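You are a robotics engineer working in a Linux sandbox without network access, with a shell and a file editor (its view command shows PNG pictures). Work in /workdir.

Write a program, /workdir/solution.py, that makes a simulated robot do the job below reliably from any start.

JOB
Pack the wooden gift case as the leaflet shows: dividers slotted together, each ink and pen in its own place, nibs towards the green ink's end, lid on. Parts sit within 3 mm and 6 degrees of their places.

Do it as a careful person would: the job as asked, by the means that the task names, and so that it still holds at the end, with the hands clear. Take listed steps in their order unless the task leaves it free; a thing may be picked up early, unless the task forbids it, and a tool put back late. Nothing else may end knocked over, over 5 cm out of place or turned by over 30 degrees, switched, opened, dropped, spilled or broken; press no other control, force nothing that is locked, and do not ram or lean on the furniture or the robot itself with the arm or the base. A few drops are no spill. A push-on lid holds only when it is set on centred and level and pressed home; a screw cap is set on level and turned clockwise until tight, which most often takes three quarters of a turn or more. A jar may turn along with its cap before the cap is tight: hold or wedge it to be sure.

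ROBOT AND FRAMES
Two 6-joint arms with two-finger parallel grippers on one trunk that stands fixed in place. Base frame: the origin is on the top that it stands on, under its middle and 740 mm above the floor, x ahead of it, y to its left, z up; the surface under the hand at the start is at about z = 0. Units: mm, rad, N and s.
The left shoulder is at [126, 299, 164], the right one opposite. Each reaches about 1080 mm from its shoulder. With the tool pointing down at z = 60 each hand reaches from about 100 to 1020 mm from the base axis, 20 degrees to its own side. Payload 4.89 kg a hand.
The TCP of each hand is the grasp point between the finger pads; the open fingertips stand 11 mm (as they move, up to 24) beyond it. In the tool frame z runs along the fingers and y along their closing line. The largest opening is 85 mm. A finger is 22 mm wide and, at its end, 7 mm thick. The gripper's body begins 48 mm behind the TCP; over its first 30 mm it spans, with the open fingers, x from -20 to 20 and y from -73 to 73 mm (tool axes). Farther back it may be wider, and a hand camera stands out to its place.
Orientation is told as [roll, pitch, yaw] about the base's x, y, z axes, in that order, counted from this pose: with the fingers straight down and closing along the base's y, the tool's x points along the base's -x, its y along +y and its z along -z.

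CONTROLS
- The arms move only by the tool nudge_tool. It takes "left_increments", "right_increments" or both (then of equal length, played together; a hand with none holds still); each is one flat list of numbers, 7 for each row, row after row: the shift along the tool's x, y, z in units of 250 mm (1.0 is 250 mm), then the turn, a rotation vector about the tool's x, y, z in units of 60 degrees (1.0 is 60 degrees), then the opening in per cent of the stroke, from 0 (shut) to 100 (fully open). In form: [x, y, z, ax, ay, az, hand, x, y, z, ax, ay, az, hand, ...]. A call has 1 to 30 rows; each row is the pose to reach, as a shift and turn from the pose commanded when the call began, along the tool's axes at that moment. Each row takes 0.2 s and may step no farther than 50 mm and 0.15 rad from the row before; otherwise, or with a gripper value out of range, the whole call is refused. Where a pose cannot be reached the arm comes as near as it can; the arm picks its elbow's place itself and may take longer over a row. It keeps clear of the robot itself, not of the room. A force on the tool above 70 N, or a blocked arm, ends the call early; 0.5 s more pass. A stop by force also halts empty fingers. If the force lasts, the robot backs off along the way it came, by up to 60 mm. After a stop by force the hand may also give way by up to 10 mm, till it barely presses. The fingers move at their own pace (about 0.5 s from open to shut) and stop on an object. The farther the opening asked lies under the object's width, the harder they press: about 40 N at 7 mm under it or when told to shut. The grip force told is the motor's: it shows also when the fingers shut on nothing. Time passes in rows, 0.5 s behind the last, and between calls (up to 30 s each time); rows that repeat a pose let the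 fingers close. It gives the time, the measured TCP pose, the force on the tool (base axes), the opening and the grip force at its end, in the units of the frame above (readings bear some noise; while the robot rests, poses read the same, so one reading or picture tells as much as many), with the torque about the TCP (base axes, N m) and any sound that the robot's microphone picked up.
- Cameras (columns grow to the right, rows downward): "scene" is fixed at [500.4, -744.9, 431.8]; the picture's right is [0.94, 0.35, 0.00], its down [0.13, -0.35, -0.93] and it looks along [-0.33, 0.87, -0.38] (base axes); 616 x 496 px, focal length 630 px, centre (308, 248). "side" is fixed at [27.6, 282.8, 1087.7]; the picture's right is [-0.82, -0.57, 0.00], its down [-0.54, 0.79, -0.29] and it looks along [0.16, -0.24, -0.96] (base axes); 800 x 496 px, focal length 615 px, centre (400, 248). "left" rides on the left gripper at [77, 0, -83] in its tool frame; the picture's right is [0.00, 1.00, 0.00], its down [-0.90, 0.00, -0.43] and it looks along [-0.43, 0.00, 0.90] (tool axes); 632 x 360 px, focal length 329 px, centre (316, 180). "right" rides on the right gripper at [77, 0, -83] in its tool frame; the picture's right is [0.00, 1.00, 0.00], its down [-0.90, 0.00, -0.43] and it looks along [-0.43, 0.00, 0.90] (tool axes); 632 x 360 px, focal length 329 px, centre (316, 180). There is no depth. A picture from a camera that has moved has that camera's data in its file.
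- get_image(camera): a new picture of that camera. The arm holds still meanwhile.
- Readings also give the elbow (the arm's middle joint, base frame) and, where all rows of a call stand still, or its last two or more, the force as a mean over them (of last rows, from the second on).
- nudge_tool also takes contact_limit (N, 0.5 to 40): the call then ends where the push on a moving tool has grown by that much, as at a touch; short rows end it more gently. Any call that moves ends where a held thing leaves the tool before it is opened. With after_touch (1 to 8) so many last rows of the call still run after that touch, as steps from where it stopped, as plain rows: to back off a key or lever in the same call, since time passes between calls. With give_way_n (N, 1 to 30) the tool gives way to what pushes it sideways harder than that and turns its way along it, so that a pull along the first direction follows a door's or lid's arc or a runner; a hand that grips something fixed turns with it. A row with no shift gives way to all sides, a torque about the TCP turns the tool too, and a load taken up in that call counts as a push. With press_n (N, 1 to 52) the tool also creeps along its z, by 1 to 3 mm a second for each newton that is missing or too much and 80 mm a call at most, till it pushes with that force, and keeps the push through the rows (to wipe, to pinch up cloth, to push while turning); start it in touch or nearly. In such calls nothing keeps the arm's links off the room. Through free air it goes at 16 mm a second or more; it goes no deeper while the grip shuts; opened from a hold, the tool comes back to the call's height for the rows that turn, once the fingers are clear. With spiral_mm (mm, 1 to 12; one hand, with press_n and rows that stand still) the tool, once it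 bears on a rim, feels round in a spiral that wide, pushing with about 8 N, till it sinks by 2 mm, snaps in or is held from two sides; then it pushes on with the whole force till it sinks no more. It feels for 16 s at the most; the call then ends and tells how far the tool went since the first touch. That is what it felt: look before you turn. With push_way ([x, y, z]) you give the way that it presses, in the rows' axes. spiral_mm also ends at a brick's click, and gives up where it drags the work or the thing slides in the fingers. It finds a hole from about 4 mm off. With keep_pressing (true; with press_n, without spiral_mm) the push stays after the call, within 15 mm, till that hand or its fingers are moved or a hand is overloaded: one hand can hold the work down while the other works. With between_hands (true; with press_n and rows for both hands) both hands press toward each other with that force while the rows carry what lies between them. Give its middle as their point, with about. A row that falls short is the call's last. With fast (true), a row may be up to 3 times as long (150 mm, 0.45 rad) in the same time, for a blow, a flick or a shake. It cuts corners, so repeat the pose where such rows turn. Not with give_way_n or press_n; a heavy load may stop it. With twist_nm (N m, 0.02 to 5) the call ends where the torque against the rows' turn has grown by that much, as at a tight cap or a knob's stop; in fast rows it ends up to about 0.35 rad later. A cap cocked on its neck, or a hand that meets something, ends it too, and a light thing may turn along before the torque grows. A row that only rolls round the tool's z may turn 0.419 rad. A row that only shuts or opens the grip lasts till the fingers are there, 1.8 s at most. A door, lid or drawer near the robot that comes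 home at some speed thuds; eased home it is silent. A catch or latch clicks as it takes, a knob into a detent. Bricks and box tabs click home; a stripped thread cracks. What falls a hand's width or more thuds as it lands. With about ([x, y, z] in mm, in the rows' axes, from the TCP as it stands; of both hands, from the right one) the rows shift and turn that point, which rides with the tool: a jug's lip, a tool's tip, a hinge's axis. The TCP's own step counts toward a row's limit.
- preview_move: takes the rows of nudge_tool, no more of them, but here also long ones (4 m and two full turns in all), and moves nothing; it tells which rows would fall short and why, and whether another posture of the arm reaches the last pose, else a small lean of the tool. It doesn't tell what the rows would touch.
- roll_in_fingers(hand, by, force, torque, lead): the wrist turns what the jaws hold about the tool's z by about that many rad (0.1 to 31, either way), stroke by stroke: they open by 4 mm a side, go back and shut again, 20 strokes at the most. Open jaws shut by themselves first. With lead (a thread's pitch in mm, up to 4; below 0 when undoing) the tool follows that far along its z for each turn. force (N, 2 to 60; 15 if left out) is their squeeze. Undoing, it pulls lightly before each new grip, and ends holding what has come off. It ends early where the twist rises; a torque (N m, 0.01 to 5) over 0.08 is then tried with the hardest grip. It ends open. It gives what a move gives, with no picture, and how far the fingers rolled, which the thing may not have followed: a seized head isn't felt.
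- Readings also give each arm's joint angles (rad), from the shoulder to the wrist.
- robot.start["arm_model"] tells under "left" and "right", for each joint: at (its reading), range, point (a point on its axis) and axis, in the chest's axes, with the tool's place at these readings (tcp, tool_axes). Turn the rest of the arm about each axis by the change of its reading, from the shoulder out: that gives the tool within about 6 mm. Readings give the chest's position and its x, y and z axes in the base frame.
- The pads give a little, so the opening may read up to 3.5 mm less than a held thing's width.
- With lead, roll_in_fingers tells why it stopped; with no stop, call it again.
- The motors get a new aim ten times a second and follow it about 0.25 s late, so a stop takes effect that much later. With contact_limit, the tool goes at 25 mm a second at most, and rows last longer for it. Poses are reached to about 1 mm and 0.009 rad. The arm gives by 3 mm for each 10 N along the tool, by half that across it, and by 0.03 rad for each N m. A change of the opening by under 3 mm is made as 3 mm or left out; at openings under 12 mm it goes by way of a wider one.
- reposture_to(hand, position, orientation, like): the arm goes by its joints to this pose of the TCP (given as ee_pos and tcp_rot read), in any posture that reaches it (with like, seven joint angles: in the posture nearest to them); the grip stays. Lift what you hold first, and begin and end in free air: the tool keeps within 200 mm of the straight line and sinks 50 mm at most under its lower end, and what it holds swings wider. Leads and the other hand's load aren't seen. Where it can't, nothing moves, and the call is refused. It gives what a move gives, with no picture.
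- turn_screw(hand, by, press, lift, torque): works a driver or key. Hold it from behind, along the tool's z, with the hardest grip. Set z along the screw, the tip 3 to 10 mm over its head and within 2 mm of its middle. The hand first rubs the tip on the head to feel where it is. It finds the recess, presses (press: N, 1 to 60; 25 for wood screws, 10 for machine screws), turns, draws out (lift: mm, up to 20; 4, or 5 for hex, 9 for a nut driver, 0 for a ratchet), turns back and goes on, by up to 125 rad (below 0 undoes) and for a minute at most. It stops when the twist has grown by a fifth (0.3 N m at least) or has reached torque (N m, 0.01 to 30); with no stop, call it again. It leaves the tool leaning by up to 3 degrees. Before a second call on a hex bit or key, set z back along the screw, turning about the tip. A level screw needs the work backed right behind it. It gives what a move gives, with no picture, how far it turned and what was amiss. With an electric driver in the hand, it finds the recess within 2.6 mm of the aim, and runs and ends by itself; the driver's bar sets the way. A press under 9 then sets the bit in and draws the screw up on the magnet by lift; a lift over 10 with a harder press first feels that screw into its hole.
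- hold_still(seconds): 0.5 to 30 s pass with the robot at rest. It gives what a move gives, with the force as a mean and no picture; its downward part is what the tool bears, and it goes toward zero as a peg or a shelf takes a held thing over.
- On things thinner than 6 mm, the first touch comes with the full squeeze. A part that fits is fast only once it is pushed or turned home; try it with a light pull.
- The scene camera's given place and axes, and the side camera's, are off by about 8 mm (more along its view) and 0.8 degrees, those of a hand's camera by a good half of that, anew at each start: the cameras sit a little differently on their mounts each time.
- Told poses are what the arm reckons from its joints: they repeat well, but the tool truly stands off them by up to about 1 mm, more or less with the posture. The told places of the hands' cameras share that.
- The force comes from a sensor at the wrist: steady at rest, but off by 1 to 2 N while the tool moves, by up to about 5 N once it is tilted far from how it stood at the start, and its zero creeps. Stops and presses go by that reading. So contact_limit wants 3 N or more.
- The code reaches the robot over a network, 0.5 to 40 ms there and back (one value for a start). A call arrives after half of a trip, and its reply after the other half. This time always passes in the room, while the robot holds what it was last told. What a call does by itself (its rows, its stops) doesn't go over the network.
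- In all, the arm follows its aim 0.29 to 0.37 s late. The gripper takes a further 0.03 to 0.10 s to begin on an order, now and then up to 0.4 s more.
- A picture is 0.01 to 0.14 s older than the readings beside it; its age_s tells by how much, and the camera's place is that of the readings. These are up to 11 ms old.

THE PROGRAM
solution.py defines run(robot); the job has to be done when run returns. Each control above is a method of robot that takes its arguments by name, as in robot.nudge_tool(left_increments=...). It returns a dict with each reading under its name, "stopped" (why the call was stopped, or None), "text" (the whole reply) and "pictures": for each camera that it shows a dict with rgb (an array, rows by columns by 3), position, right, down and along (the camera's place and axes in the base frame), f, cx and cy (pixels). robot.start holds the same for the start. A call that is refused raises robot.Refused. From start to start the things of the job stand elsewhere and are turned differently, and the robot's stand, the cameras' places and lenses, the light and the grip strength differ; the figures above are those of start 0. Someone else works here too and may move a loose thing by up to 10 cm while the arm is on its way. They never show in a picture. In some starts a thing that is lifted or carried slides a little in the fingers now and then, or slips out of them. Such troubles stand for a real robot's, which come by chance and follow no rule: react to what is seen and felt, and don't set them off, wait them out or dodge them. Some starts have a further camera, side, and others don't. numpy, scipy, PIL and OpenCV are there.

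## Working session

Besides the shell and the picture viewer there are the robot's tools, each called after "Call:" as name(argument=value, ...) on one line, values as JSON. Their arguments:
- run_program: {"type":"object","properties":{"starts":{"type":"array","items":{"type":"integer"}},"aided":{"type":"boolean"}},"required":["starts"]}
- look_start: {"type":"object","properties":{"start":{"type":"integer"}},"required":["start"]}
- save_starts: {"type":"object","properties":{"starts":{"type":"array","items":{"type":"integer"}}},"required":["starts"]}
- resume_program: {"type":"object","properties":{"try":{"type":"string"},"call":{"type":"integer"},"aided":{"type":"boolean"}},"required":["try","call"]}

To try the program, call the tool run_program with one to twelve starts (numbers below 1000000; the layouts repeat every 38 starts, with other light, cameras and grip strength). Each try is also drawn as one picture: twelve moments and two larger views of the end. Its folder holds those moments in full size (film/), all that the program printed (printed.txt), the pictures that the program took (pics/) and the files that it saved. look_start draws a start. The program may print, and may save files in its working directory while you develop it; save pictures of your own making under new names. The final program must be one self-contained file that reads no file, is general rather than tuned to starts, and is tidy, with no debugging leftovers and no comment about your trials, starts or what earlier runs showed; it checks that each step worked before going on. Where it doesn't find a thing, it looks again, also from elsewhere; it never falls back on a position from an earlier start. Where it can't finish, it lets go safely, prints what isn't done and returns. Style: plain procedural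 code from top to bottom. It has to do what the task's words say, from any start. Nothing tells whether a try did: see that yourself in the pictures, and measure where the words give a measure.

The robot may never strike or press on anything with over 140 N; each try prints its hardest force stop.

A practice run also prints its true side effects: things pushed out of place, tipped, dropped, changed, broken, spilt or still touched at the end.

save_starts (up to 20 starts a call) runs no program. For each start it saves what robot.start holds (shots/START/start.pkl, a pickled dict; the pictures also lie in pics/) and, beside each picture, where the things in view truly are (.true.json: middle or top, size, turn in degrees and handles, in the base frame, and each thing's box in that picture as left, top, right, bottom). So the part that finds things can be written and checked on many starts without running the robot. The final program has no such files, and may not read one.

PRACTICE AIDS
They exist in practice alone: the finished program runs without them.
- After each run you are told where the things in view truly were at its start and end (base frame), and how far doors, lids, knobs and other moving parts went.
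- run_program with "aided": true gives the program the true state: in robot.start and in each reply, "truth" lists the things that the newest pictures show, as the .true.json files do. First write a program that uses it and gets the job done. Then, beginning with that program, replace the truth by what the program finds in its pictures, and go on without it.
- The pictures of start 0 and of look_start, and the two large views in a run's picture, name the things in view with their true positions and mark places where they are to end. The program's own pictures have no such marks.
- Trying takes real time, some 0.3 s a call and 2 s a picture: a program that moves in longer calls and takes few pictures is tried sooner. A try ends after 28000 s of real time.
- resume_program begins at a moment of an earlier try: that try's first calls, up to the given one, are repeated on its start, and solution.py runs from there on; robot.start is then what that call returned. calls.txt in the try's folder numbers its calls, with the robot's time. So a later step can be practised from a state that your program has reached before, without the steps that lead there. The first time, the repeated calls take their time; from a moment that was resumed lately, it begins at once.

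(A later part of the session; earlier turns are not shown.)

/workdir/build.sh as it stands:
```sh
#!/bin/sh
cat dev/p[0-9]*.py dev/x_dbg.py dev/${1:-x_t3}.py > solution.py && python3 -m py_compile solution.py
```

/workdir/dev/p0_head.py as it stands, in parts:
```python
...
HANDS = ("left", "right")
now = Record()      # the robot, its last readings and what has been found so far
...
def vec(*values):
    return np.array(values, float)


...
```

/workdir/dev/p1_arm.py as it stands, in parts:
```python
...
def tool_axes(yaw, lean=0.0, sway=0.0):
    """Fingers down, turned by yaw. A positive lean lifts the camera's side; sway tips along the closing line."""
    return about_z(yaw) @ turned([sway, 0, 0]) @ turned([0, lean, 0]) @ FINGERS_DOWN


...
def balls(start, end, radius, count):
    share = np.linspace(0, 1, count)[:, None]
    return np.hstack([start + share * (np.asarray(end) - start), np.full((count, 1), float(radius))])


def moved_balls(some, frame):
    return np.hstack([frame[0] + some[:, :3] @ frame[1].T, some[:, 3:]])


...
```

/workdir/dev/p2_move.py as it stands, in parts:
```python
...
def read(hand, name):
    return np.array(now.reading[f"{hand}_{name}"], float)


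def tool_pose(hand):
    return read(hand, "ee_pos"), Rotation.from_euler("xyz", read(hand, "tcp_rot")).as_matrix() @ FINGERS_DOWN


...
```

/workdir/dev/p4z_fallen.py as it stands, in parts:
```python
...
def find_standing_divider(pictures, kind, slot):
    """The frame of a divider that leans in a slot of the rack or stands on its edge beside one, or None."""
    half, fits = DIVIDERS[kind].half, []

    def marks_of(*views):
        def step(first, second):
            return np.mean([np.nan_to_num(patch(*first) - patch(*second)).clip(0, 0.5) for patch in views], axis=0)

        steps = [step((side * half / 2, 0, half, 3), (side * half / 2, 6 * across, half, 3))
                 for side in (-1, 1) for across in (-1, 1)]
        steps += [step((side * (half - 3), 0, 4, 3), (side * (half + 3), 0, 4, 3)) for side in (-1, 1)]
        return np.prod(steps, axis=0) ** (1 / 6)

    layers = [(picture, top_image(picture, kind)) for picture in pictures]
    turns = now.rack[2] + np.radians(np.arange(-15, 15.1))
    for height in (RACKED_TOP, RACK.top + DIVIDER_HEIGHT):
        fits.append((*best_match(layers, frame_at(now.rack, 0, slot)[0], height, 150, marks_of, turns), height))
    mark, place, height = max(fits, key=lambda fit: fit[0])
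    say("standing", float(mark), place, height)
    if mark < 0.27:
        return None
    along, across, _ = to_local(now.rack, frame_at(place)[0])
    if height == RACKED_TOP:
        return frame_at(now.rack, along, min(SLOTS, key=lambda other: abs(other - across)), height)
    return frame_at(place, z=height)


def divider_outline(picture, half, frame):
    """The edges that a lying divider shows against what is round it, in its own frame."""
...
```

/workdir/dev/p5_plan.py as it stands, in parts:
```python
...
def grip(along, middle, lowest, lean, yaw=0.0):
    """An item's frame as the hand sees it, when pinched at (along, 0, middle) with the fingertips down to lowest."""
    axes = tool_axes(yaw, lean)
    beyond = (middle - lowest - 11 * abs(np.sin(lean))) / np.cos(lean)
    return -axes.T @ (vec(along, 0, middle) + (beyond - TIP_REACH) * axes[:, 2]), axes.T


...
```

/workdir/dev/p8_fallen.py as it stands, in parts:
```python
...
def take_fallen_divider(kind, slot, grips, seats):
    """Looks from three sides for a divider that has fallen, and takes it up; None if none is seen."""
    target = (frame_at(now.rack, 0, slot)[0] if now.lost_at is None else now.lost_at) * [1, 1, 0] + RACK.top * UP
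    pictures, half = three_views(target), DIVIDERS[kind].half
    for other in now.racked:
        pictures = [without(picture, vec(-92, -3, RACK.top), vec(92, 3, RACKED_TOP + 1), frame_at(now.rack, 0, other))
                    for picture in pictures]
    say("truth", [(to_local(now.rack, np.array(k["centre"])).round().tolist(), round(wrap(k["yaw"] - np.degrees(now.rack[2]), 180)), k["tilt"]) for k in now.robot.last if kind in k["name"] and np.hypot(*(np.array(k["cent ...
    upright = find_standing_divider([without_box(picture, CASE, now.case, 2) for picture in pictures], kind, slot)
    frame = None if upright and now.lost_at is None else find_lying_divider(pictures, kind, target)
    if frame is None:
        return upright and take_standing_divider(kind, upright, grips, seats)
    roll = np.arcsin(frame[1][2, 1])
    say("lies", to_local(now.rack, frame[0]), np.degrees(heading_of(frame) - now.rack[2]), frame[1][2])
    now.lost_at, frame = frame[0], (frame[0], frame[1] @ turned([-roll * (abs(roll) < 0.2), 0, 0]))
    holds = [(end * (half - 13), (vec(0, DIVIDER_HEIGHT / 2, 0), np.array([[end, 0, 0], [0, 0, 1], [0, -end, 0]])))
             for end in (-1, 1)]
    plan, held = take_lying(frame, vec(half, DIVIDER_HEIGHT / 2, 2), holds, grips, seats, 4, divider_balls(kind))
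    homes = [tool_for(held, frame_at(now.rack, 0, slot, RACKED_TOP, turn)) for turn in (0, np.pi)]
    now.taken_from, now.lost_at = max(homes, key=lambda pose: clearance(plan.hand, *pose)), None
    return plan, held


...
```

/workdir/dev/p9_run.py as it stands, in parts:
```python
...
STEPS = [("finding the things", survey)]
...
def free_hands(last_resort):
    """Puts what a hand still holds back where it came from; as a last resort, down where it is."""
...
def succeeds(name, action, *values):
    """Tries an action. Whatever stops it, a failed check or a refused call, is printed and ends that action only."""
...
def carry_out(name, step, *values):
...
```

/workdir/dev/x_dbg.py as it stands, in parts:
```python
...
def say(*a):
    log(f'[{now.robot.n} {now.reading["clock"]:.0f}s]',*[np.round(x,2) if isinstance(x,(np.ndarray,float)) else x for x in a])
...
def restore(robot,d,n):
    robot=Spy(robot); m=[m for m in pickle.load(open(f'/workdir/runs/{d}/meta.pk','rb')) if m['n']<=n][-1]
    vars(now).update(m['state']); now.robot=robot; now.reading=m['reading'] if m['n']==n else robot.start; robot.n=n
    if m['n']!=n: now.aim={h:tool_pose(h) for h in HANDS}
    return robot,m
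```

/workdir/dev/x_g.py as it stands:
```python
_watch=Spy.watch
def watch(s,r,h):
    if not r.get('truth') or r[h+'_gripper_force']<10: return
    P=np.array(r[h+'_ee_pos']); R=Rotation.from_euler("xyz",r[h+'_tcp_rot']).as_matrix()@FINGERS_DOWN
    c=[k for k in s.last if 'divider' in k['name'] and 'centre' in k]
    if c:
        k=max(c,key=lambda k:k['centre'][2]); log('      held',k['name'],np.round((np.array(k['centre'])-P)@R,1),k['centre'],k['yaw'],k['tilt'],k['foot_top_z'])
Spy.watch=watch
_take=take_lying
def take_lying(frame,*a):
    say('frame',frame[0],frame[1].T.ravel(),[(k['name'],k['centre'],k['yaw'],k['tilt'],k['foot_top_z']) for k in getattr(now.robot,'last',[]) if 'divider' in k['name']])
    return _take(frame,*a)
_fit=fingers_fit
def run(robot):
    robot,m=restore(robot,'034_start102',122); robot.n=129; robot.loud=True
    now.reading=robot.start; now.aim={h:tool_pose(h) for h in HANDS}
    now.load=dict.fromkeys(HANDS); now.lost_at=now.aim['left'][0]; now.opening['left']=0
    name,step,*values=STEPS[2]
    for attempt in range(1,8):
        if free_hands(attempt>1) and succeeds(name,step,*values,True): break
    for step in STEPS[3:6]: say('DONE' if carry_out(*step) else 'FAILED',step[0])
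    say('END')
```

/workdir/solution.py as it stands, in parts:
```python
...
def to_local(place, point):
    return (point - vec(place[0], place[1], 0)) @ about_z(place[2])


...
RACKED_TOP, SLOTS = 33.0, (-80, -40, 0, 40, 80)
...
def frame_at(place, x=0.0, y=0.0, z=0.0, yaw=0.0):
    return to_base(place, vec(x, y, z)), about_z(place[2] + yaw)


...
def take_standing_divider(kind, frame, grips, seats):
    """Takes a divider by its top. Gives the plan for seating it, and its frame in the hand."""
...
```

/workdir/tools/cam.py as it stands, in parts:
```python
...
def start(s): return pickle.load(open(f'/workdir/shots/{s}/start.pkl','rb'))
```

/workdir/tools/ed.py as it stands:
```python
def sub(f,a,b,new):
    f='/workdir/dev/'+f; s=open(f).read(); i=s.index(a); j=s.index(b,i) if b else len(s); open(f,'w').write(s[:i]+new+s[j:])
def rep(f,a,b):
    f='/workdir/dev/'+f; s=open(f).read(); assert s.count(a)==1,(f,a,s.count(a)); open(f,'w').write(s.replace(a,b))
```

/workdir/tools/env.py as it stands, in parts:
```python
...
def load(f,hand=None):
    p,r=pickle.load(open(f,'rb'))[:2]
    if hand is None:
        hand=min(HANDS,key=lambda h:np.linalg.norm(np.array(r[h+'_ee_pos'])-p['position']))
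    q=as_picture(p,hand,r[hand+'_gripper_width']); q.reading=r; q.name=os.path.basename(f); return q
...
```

```bash
cd /workdir && python3 - <<'E'
s=open('dev/x_g.py').read()
s=s[:s.index('def run')]+'''def run(robot):
    if robot.start['clock']<300:
        robot,m=restore(robot,'035_start102',139); robot.n=160; robot.loud=True
        now.reading=robot.start; now.aim={h:tool_pose(h) for h in HANDS}; now.parked=dict.fromkeys(HANDS)
        held=grip(79,0,-8,0,0); say(held[0]); now.opening={'left':0,'right':49}
        now.load['left']=moved_balls(balls(vec(-80,0,0),vec(80,0,0),12,9),held); now.taken_from=(vec(347,345,52),tool_axes(0.17))
        succeeds('lay',lay_down,'left',held,vec(92,14.5,2),vec(272,332,35)); say('laid',now.lost_at)
        name,step,*values=STEPS[2]
        for attempt in range(1,8):
            if free_hands(attempt>1) and succeeds(name,step,*values,True): break
    else:
        robot,m=restore(robot,'035_start102',243); robot.n=253; robot.loud=True
        now.reading=robot.start; now.aim={h:tool_pose(h) for h in HANDS}
        now.load=dict.fromkeys(HANDS); now.lost_at=None; now.opening={'left':44,'right':16}; now.parked=dict.fromkeys(HANDS)
        for step in STEPS[3:6]: say('DONE' if carry_out(*step) else 'FAILED',step[0])
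    say('END')
'''
open('dev/x_g.py','w').write(s)
E
./build.sh x_g
```

```text
(no output)
```

Call:
resume_program(try="033_start102", call=160, aided=true)

```text
start 102: the program ran to its end; ended at 344 s after 62 calls; force stops 0; side effects: none; picture: runs/038_start102/film.png
truly, at the start (base frame, mm): wooden gift case middle [231.0, 125.0, 18.0], turned -172.0 degrees; long divider middle [365.0, 350.0, 19.0], turned -90.0 degrees; long divider middle [405.0, 350.0, 19.0], turned -90.0 degrees; notched divider middle [245.0, 350.0, 19.0], turned -90.0 degrees; notched divider middle [285.0, 350.0, 19.0], turned -90.0 degrees; notched divider middle [325.0, 350.0, 19.0], turned -90.0 degrees; small red ink bottle middle [267.0, -90.0, 26.0], turned 33.0 degrees; small orange ink bottle middle [391.0, 4.0, 26.0], turned -78.0 degrees; small yellow ink bottle middle [419.0, 139.0, 26.0], turned 137.0 degrees; small green ink bottle middle [300.0, -229.0, 26.0], turned -82.0 degrees; small teal ink bottle middle [92.0, -248.0, 26.0], turned -7.0 degrees; small blue ink bottle middle [156.0, -174.0, 26.0], turned 99.0 degrees; small purple ink bottle middle [198.0, -258.0, 26.0], turned 143.0 degrees; small pink ink bottle middle [192.0, -99.0, 26.0], turned -170.0 degrees; blue gift pen middle [468.0, 403.0, 23.0], turned -21.0 degrees; red gift pen middle [512.0, 390.0, 23.0], turned -90.0 degrees
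truly, at the end (base frame, mm): wooden gift case middle [226.0, 126.0, 18.0], turned -172.0 degrees; long divider middle [231.0, 94.0, 20.0], turned 8.0 degrees; long divider middle [221.0, 157.0, 20.0], turned -172.0 degrees; notched divider middle [245.0, 350.0, 19.0], turned -90.0 degrees; notched divider middle [285.0, 350.0, 19.0], turned -90.0 degrees; notched divider middle [322.0, 350.0, 19.0], turned -90.0 degrees; small red ink bottle middle [267.0, -90.0, 26.0], turned 33.0 degrees; small orange ink bottle middle [391.0, 4.0, 26.0], turned -78.0 degrees; small yellow ink bottle middle [419.0, 139.0, 26.0], turned 137.0 degrees; small green ink bottle middle [300.0, -229.0, 26.0], turned -82.0 degrees; small teal ink bottle middle [92.0, -248.0, 26.0], turned -7.0 degrees; small blue ink bottle middle [156.0, -174.0, 26.0], turned 99.0 degrees; small purple ink bottle middle [198.0, -258.0, 26.0], turned 143.0 degrees; small pink ink bottle middle [192.0, -99.0, 26.0], turned -170.0 degrees; blue gift pen middle [468.0, 403.0, 23.0], turned -21.0 degrees; red gift pen middle [512.0, 390.0, 23.0], turned -90.0 degrees
```

Call:
resume_program(try="033_start102", call=253, aided=true)

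```text
start 102: the program ran to its end; ended at 693 s after 166 calls; force stops 0; side effects: none; picture: runs/039_start102/film.png
truly, at the start (base frame, mm): wooden gift case middle [231.0, 125.0, 18.0], turned -172.0 degrees; long divider middle [365.0, 350.0, 19.0], turned -90.0 degrees; long divider middle [405.0, 350.0, 19.0], turned -90.0 degrees; notched divider middle [245.0, 350.0, 19.0], turned -90.0 degrees; notched divider middle [285.0, 350.0, 19.0], turned -90.0 degrees; notched divider middle [325.0, 350.0, 19.0], turned -90.0 degrees; small red ink bottle middle [267.0, -90.0, 26.0], turned 33.0 degrees; small orange ink bottle middle [391.0, 4.0, 26.0], turned -78.0 degrees; small yellow ink bottle middle [419.0, 139.0, 26.0], turned 137.0 degrees; small green ink bottle middle [300.0, -229.0, 26.0], turned -82.0 degrees; small teal ink bottle middle [92.0, -248.0, 26.0], turned -7.0 degrees; small blue ink bottle middle [156.0, -174.0, 26.0], turned 99.0 degrees; small purple ink bottle middle [198.0, -258.0, 26.0], turned 143.0 degrees; small pink ink bottle middle [192.0, -99.0, 26.0], turned -170.0 degrees; blue gift pen middle [468.0, 403.0, 23.0], turned -21.0 degrees; red gift pen middle [512.0, 390.0, 23.0], turned -90.0 degrees
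truly, at the end (base frame, mm): wooden gift case middle [225.0, 135.0, 18.0], turned -172.0 degrees; long divider middle [230.0, 103.0, 20.0], turned 9.0 degrees; long divider middle [221.0, 167.0, 20.0], turned -172.0 degrees; notched divider middle [182.0, 128.0, 20.0], turned -81.0 degrees; notched divider middle [269.0, 142.0, 20.0], turned 98.0 degrees; notched divider middle [225.0, 135.0, 20.0], turned 98.0 degrees; small red ink bottle middle [267.0, -90.0, 26.0], turned 33.0 degrees; small orange ink bottle middle [391.0, 4.0, 26.0], turned -78.0 degrees; small yellow ink bottle middle [419.0, 139.0, 26.0], turned 137.0 degrees; small green ink bottle middle [300.0, -229.0, 26.0], turned -82.0 degrees; small teal ink bottle middle [92.0, -248.0, 26.0], turned -7.0 degrees; small blue ink bottle middle [156.0, -174.0, 26.0], turned 99.0 degrees; small purple ink bottle middle [198.0, -258.0, 26.0], turned 143.0 degrees; small pink ink bottle middle [192.0, -99.0, 26.0], turned -170.0 degrees; blue gift pen middle [468.0, 403.0, 23.0], turned -21.0 degrees; red gift pen middle [512.0, 390.0, 23.0], turned -90.0 degrees
notched divider 1: it does not stand in its slot of the rack
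notched divider 2: it does not stand in its slot of the rack
notched divider 3: it does not stand in its slot of the rack
notched divider 3: it slipped out of the fingers
```

```bash
cd /workdir && cut -c1-260 runs/038_start102/log.txt | head -32; echo; grep -v "^  #\|held" runs/039_start102/log.txt | cut -c1-200
```

```text
[160 218s] [79.  0. 16.]
PREVIEW 161 every row is in reach
  #162 r p[ 287.4 -391.9  319.8] F[ 0.8 -0.2  0. ] M[ 0.04  0.12 -0.02] w49.1 g0.1  
      held long divider [47.2 -0.6 66.1] [404.0, -40.0, 158.0] -30.0 84 [88.0, 229.0]
  #164 l p[445.  -63.9 223.9] F[ 1.3 -0.4 -0.1] M[0.05 0.19 0.05] w29.2 g40.0  
      held long divider [46.7 -0.3 65.4] [385.0, -81.0, 156.0] -40.0 88 [86.0, 225.0]
  #165 l p[ 420.9 -111.1  221.3] F[ 1.3 -0.5  0.1] M[0.1  0.19 0.04] w29.2 g39.7  
      held long divider [46.9 -0.5 66.2] [385.0, -81.0, 111.0] -40.0 88 [42.0, 181.0]
  #166 l p[ 421.2 -111.1  177.1] F[1.4 0.2 0.5] M[-0.01  0.19  0.04] w29.2 g39.6  
      held long divider [47.4  0.1 65.9] [385.0, -80.0, 69.0] -40.0 88 [0.0, 138.0]
  #167 l p[ 421.4 -111.1  134.6] F[ 1.4 -0.5  4. ] M[0.09 0.2  0.03] w29.2 g39.9  
      held long divider [60.5 -0.4 47.6] [375.0, -72.0, 43.0] -40.0 88 [0.0, 86.0]
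  #168 l p[ 421.8 -111.    90.1] F[ 1.7 -1.3  2.9] M[0.2  0.28 0.03] w28.9 g39.7  
      held long divider [323.2  77.6  29.2] [223.0, 157.0, 20.0] -171.0 0 [5.0, 34.0]
  #169 l p[ 421.1 -110.3   45.6] F[ 1.1 -0.1  1.6] M[0.1  0.28 0.02] w28.9 g39.5  
      held long divider [323.8  77.1   7.3] [223.0, 157.0, 20.0] -171.0 0 [5.0, 34.0]
  #170 l p[ 421.5 -110.2   24.2] F[0.4 0.  1.7] M[0.06 0.06 0.04] w28.9 g39.6 stopped in row 15 (left hand): the force on the tool changed by as much as was asked; the  
  #171 l p[ 421.5 -110.2   24.2] F[ 0.6 -0.7  0.3] M[0.11 0.11 0.03] w42.9 g0.1  
  #172 l p[ 421.9 -110.4  102.4] F[ 0.6  0.5 -0.6] M[-0.08  0.09  0.02] w42.9 g0.0  
[172 255s] laid [360. -60.   2.]
  #173 l p[ 422.1 -110.9  124.8] F[ 1.  -0.2 -0.4] M[0.04 0.16 0.02] w85.0 g0.1  
  #175 l p[379.6 -76.7 185.7] F[ 2.3  0.4 -0.1] M[-0.05  0.3   0.14] w85.0 g0.0  
  #178 l p[335.3 -86.  183.1] F[ 1.8 -0.3  0.4] M[0.05 0.26 0.01] w85.0 g0.0  
  #181 l p[378.8 -32.  183. ] F[ 1.  -0.2 -0.2] M[0.04 0.15 0.03] w85.0 g0.0  
  #182 l p[381.9 -30.5 183. ] F[ 1.6 -0.8  0.1] M[0.1  0.23 0.02] w85.0 g0.1  
[183 268s] truth [([-418.0, -46.0, 2.0], 50, 90)]
[183 268s] standing 0.0 [470.39 166.95   1.31] 33.0
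[183 268s] lying 0.85
[183 268s] lies [-417.06  -45.2     3.16] -130.06 [-0.    0.12  0.99]
[183 268s] frame [369.43 -66.35   3.16] [ 0.77 -0.64 -0.    0.64  0.77  0.    0.   -0.    1.  ] [('long divider', [370.0, -67.0, 2.0], -40.0, 90, [0.0, 4.0]), ('long divider', [223.0, 157.0, 20.0], -171.0, 0, [5.0, 34.0]), ('notched divider', [245.0, 350.0, 19
[183 268s] take right 5.74 0.33 0.15 0.0 0.0
  #185 l p[287.8 390.7 320.6] F[ 1.1 -0.3  0. ] M[0.04 0.15 0.01] w85.0 g0.2  

PREVIEW 254 every row is in reach
[258 408s] ends 0.15 -0.48
[258 408s] end None
[258 408s] TROUBLE notched divider 1 it does not stand in its slot of the rack
[258 408s] STEP notched divider 1
[268 420s] truth [([-1.0, 43.0, 19.0], 0, 15), ([0.0, 3.0, 19.0], 0, 15)]
[268 420s] standing 0.32 [318.75 352.26   1.57] 33.0
[268 420s] notched left 0.5 0.15 0.0
[278 439s] case [-1.64  0.58] -4.59 0.94 0.71
[282 446s] touch -0.09
[285 448s] case [0.33 0.13] 0.45 0.9 0.69
[288 454s] wall -1.93
[289 458s] short -0.46
[291 463s] DONE notched divider 1
[295 466s] ends 0.22 -0.36
[295 466s] end None
[295 466s] TROUBLE notched divider 2 it does not stand in its slot of the rack
[295 466s] STEP notched divider 2
[304 476s] truth [([-0.0, 98.0, 14.0], 0, 90), ([-1.0, 43.0, 19.0], 0, 15)]
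[304 476s] standing 0.28 [278.87 351.02   1.57] 33.0
[304 476s] notched left 0.5 3.98 -0.3
[315 498s] case [-0.2   5.53] -2.64 0.66 0.45
[325 510s] touch 0.1
[328 511s] case [-0.16 -0.13] -1.13 0.77 0.55
[331 517s] wall -2.53
[332 522s] short -0.49
[334 526s] DONE notched divider 2
[338 530s] ends 0.09 -1.14
[338 530s] end None
[338 530s] TROUBLE notched divider 3 it does not stand in its slot of the rack
[338 530s] STEP notched divider 3
PREVIEW 342 left hand would fall short: row 10, 11, 12 (row 10: the arm would meet the robot's body; short by 4.0 mm and 0.175 rad; no clear posture reaches the last pose from here; it does with the t
PREVIEW 343 left hand would fall short: row 7, 8, 9, 10, 11, 12 (row 7: the arm would meet the robot's body; short by 3.0 mm and 0.122 rad; no clear posture reaches the last pose from here; it does wi
PREVIEW 344 left hand would fall short: row 23 (row 23: the arm would meet the robot's body; short by 5.0 mm and 0.0 rad; no clear posture reaches the last pose from here; it does with the tool turned
PREVIEW 348 left hand would fall short: row 5, 6, 7, 8, 9, 10, 11, 12, 13, 14, 15, 16, 17, 18, 19, 20, 21 (row 5: the arm would meet the robot's body; short by 5.0 mm and 0.175 rad; another posture of
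[352 541s] truth [([0.0, 98.0, 14.0], 0, 90)]
[352 541s] standing 0.22 [228.23 361.63   1.55] 41.0
[352 541s] lying 0.7
[352 541s] lies [ 0.87 98.18 15.53] -1.15 [0.01 0.15 0.99]
[352 541s] frame [226.36 351.71  15.53] [ 0.02  1.    0.01 -1.    0.02  0.   -0.   -0.01  1.  ] [('long divider', [230.0, 102.0, 20.0], 9.0, 0, [5.0, 34.0]), ('long divider', [221.0, 165.0, 20.0], -17
[352 541s] take right 6.49 0.95 0.15 -0.15 0.0
[362 570s] TROUBLE notched divider 3 it slipped out of the fingers
[362 570s] STEP notched divider 3
[378 599s] truth []
[378 599s] standing 0.16 [277.53 322.32   1.57] 41.0
[378 599s] lying 0.73
[378 599s] lies [ 1.02 99.18 14.66] -1.36 [-0.    0.07  1.  ]
[378 599s] frame [225.36 351.86  14.66] [ 0.02  1.   -0.   -1.    0.02  0.    0.    0.    1.  ] [('long divider', [230.0, 102.0, 20.0], 9.0, 0, [5.0, 34.0]), ('long divider', [221.0, 165.0, 20.0], -17
[378 599s] take right 6.95 0.95 0.15 -0.15 0.0
[406 670s] case [-0.03  3.75] 3.02 0.91 0.71
[410 677s] touch -0.13
[413 678s] case [-0.21 -0.18] -0.41 0.73 0.47
[416 684s] wall -2.13
[417 689s] short -0.5
[419 693s] DONE notched divider 3
[419 693s] END
```

View /workdir/runs/038_start102/film.png

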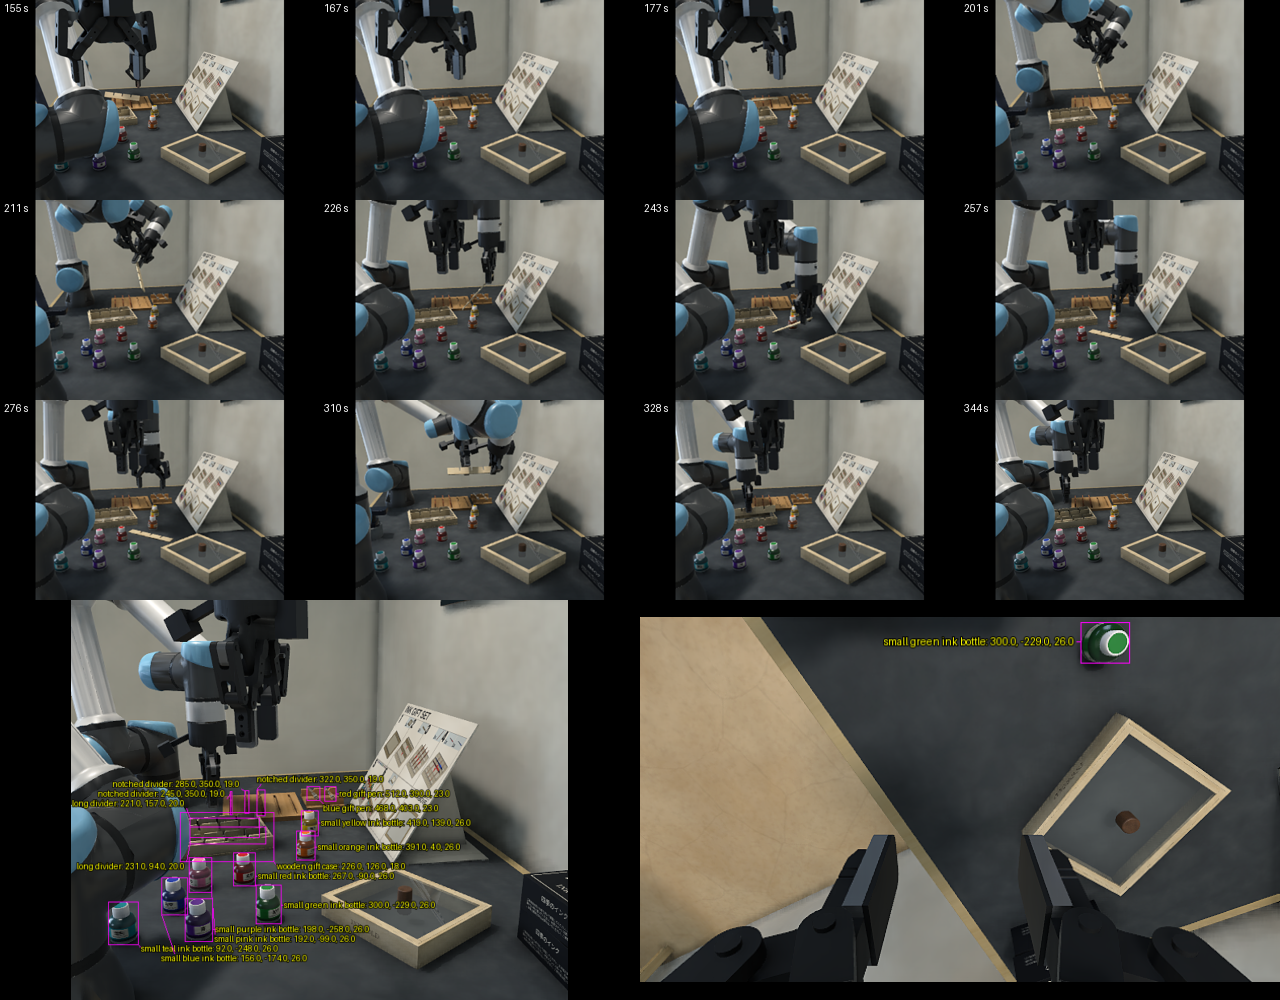

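```bash
cd /workdir && python3 - <<'E'
import sys; sys.path.insert(0,'tools')
from ed import *
rep('p4z_fallen.py','''    if mark < 0.27:
        return None
    along, across, _ = to_local(now.rack, frame_at(place)[0])
    if height == RACKED_TOP:
        return frame_at(now.rack, along, min(SLOTS, key=lambda other: abs(other - across)), height)
    return frame_at(place, z=height)
''','''    along, across, _ = to_local(now.rack, frame_at(place)[0])
    if mark < (0.2 if height == RACKED_TOP and abs(across - slot) < 9 else 0.27):
        return None
    if height == RACKED_TOP:
        return frame_at(now.rack, along, min(SLOTS, key=lambda other: abs(other - across)), height)
    return frame_at(place, z=height)
''')
rep('p8_fallen.py','''    if frame is None:
        return upright and take_standing_divider(kind, upright, grips, seats)
''','''    if frame is None and upright is None:
        return None
    if frame is None:
        now.lost_at = upright[0]        # should this grip fail, a lying one is looked for first
        return take_standing_divider(kind, upright, grips, seats)
''')
E
python3 tools/final.py && python3 -m py_compile solution.py && md5sum solution.py && diff /tmp/solution_032.py solution.py; grep -n "open(\|pickle\|truth\|DROP" solution.py
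```

```text
unused [] dups []
attrs never read []
1898 lines; 0 over 120; say 0
12761e1999907584b81da00a197ee5d5  solution.py
203a204,205
>         if stopped and "left the tool" in stopped:
>             now.reading = now.robot.hold_still(seconds=0.6)     # the fingers have yet to close on nothing
802,803d803
<     if mark < 0.27:
<         return None
804a805,806
>     if mark < (0.2 if height == RACKED_TOP and abs(across - slot) < 9 else 0.27):
>         return None
1674c1676
<     """Passes a thing to the other hand, where it is this wide. Gives its frame as that hand then sees it."""
---
>     """Passes a thing to the other hand, where it is this wide. Gives its frame in that hand; None if it missed."""
1686c1688
<         raise Trouble(f"the {taker} hand could not take it over")
---
>         return None
1693a1696,1713
> def lay_down(hand, held, size, near):
>     """Lays a pinched thing on a free strip of the table. It may have swung down, so it is lowered from high up."""
>     strip = np.mgrid[-1:1:20j, -1:1:7j, 0:0:1j].reshape(3, -1).T * (size + 28)
>     places = []
>     for spot, spin in product(free_spots(size[1] + 28, near), SPINS[::2]):
>         points = spot + strip @ about_z(spin).T
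>         if not ground(points).any() and gap(np.pad(points, ((0, 0), (0, 1))), now.tall_things) > 0:
>             places.append((spot + size[2] * UP, about_z(spin)))
>     plan = choose_move([(0, held)], places[:40], places[:40], [hand]) if places else Record(cost=np.inf)
>     if plan.cost == np.inf:
>         raise Trouble("there is no free strip to lay it on")
>     pose = tool_for(held, places[plan.goal])
>     take_turn(hand, plan.heading)
>     travel(hand, *raised(pose, 2 * size[0] + 20))
>     set_down(hand, pose[0][2])
>     now.lost_at = places[plan.goal][0]
> 
> 
1721,1722c1741,1746
<     given = within(pick_up(first, frame, 2 * size[1], moved_balls(shape, standing), slack=7), standing)
<     held = hand_over(meeting, given, width, shape)
---
>     pinched = pick_up(first, frame, 2 * size[1], moved_balls(shape, standing), slack=7)
>     try_travel(first.hand, *raised(now.aim[first.hand], 1.4 * size[0]))      # its far end may swing down
>     held = hand_over(meeting, within(pinched, standing), width, shape)
>     if held is None:
>         lay_down(first.hand, pinched, size, frame[0])
>         raise Trouble("the other hand could not take it over")
1756c1780,1783
<     frame = find_lying_divider(pictures, kind, target)
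---
>     upright = find_standing_divider([without_box(picture, CASE, now.case, 2) for picture in pictures], kind, slot)
>     frame = None if upright and now.lost_at is None else find_lying_divider(pictures, kind, target)
>     if frame is None and upright is None:
>         return None
1758,1759c1785,1786
<         frame = find_standing_divider([without_box(picture, CASE, now.case, 2) for picture in pictures], kind, slot)
<         return frame and take_standing_divider(kind, frame, grips, seats)
---
>         now.lost_at = upright[0]        # should this grip fail, a lying one is looked for first
>         return take_standing_divider(kind, upright, grips, seats)
```

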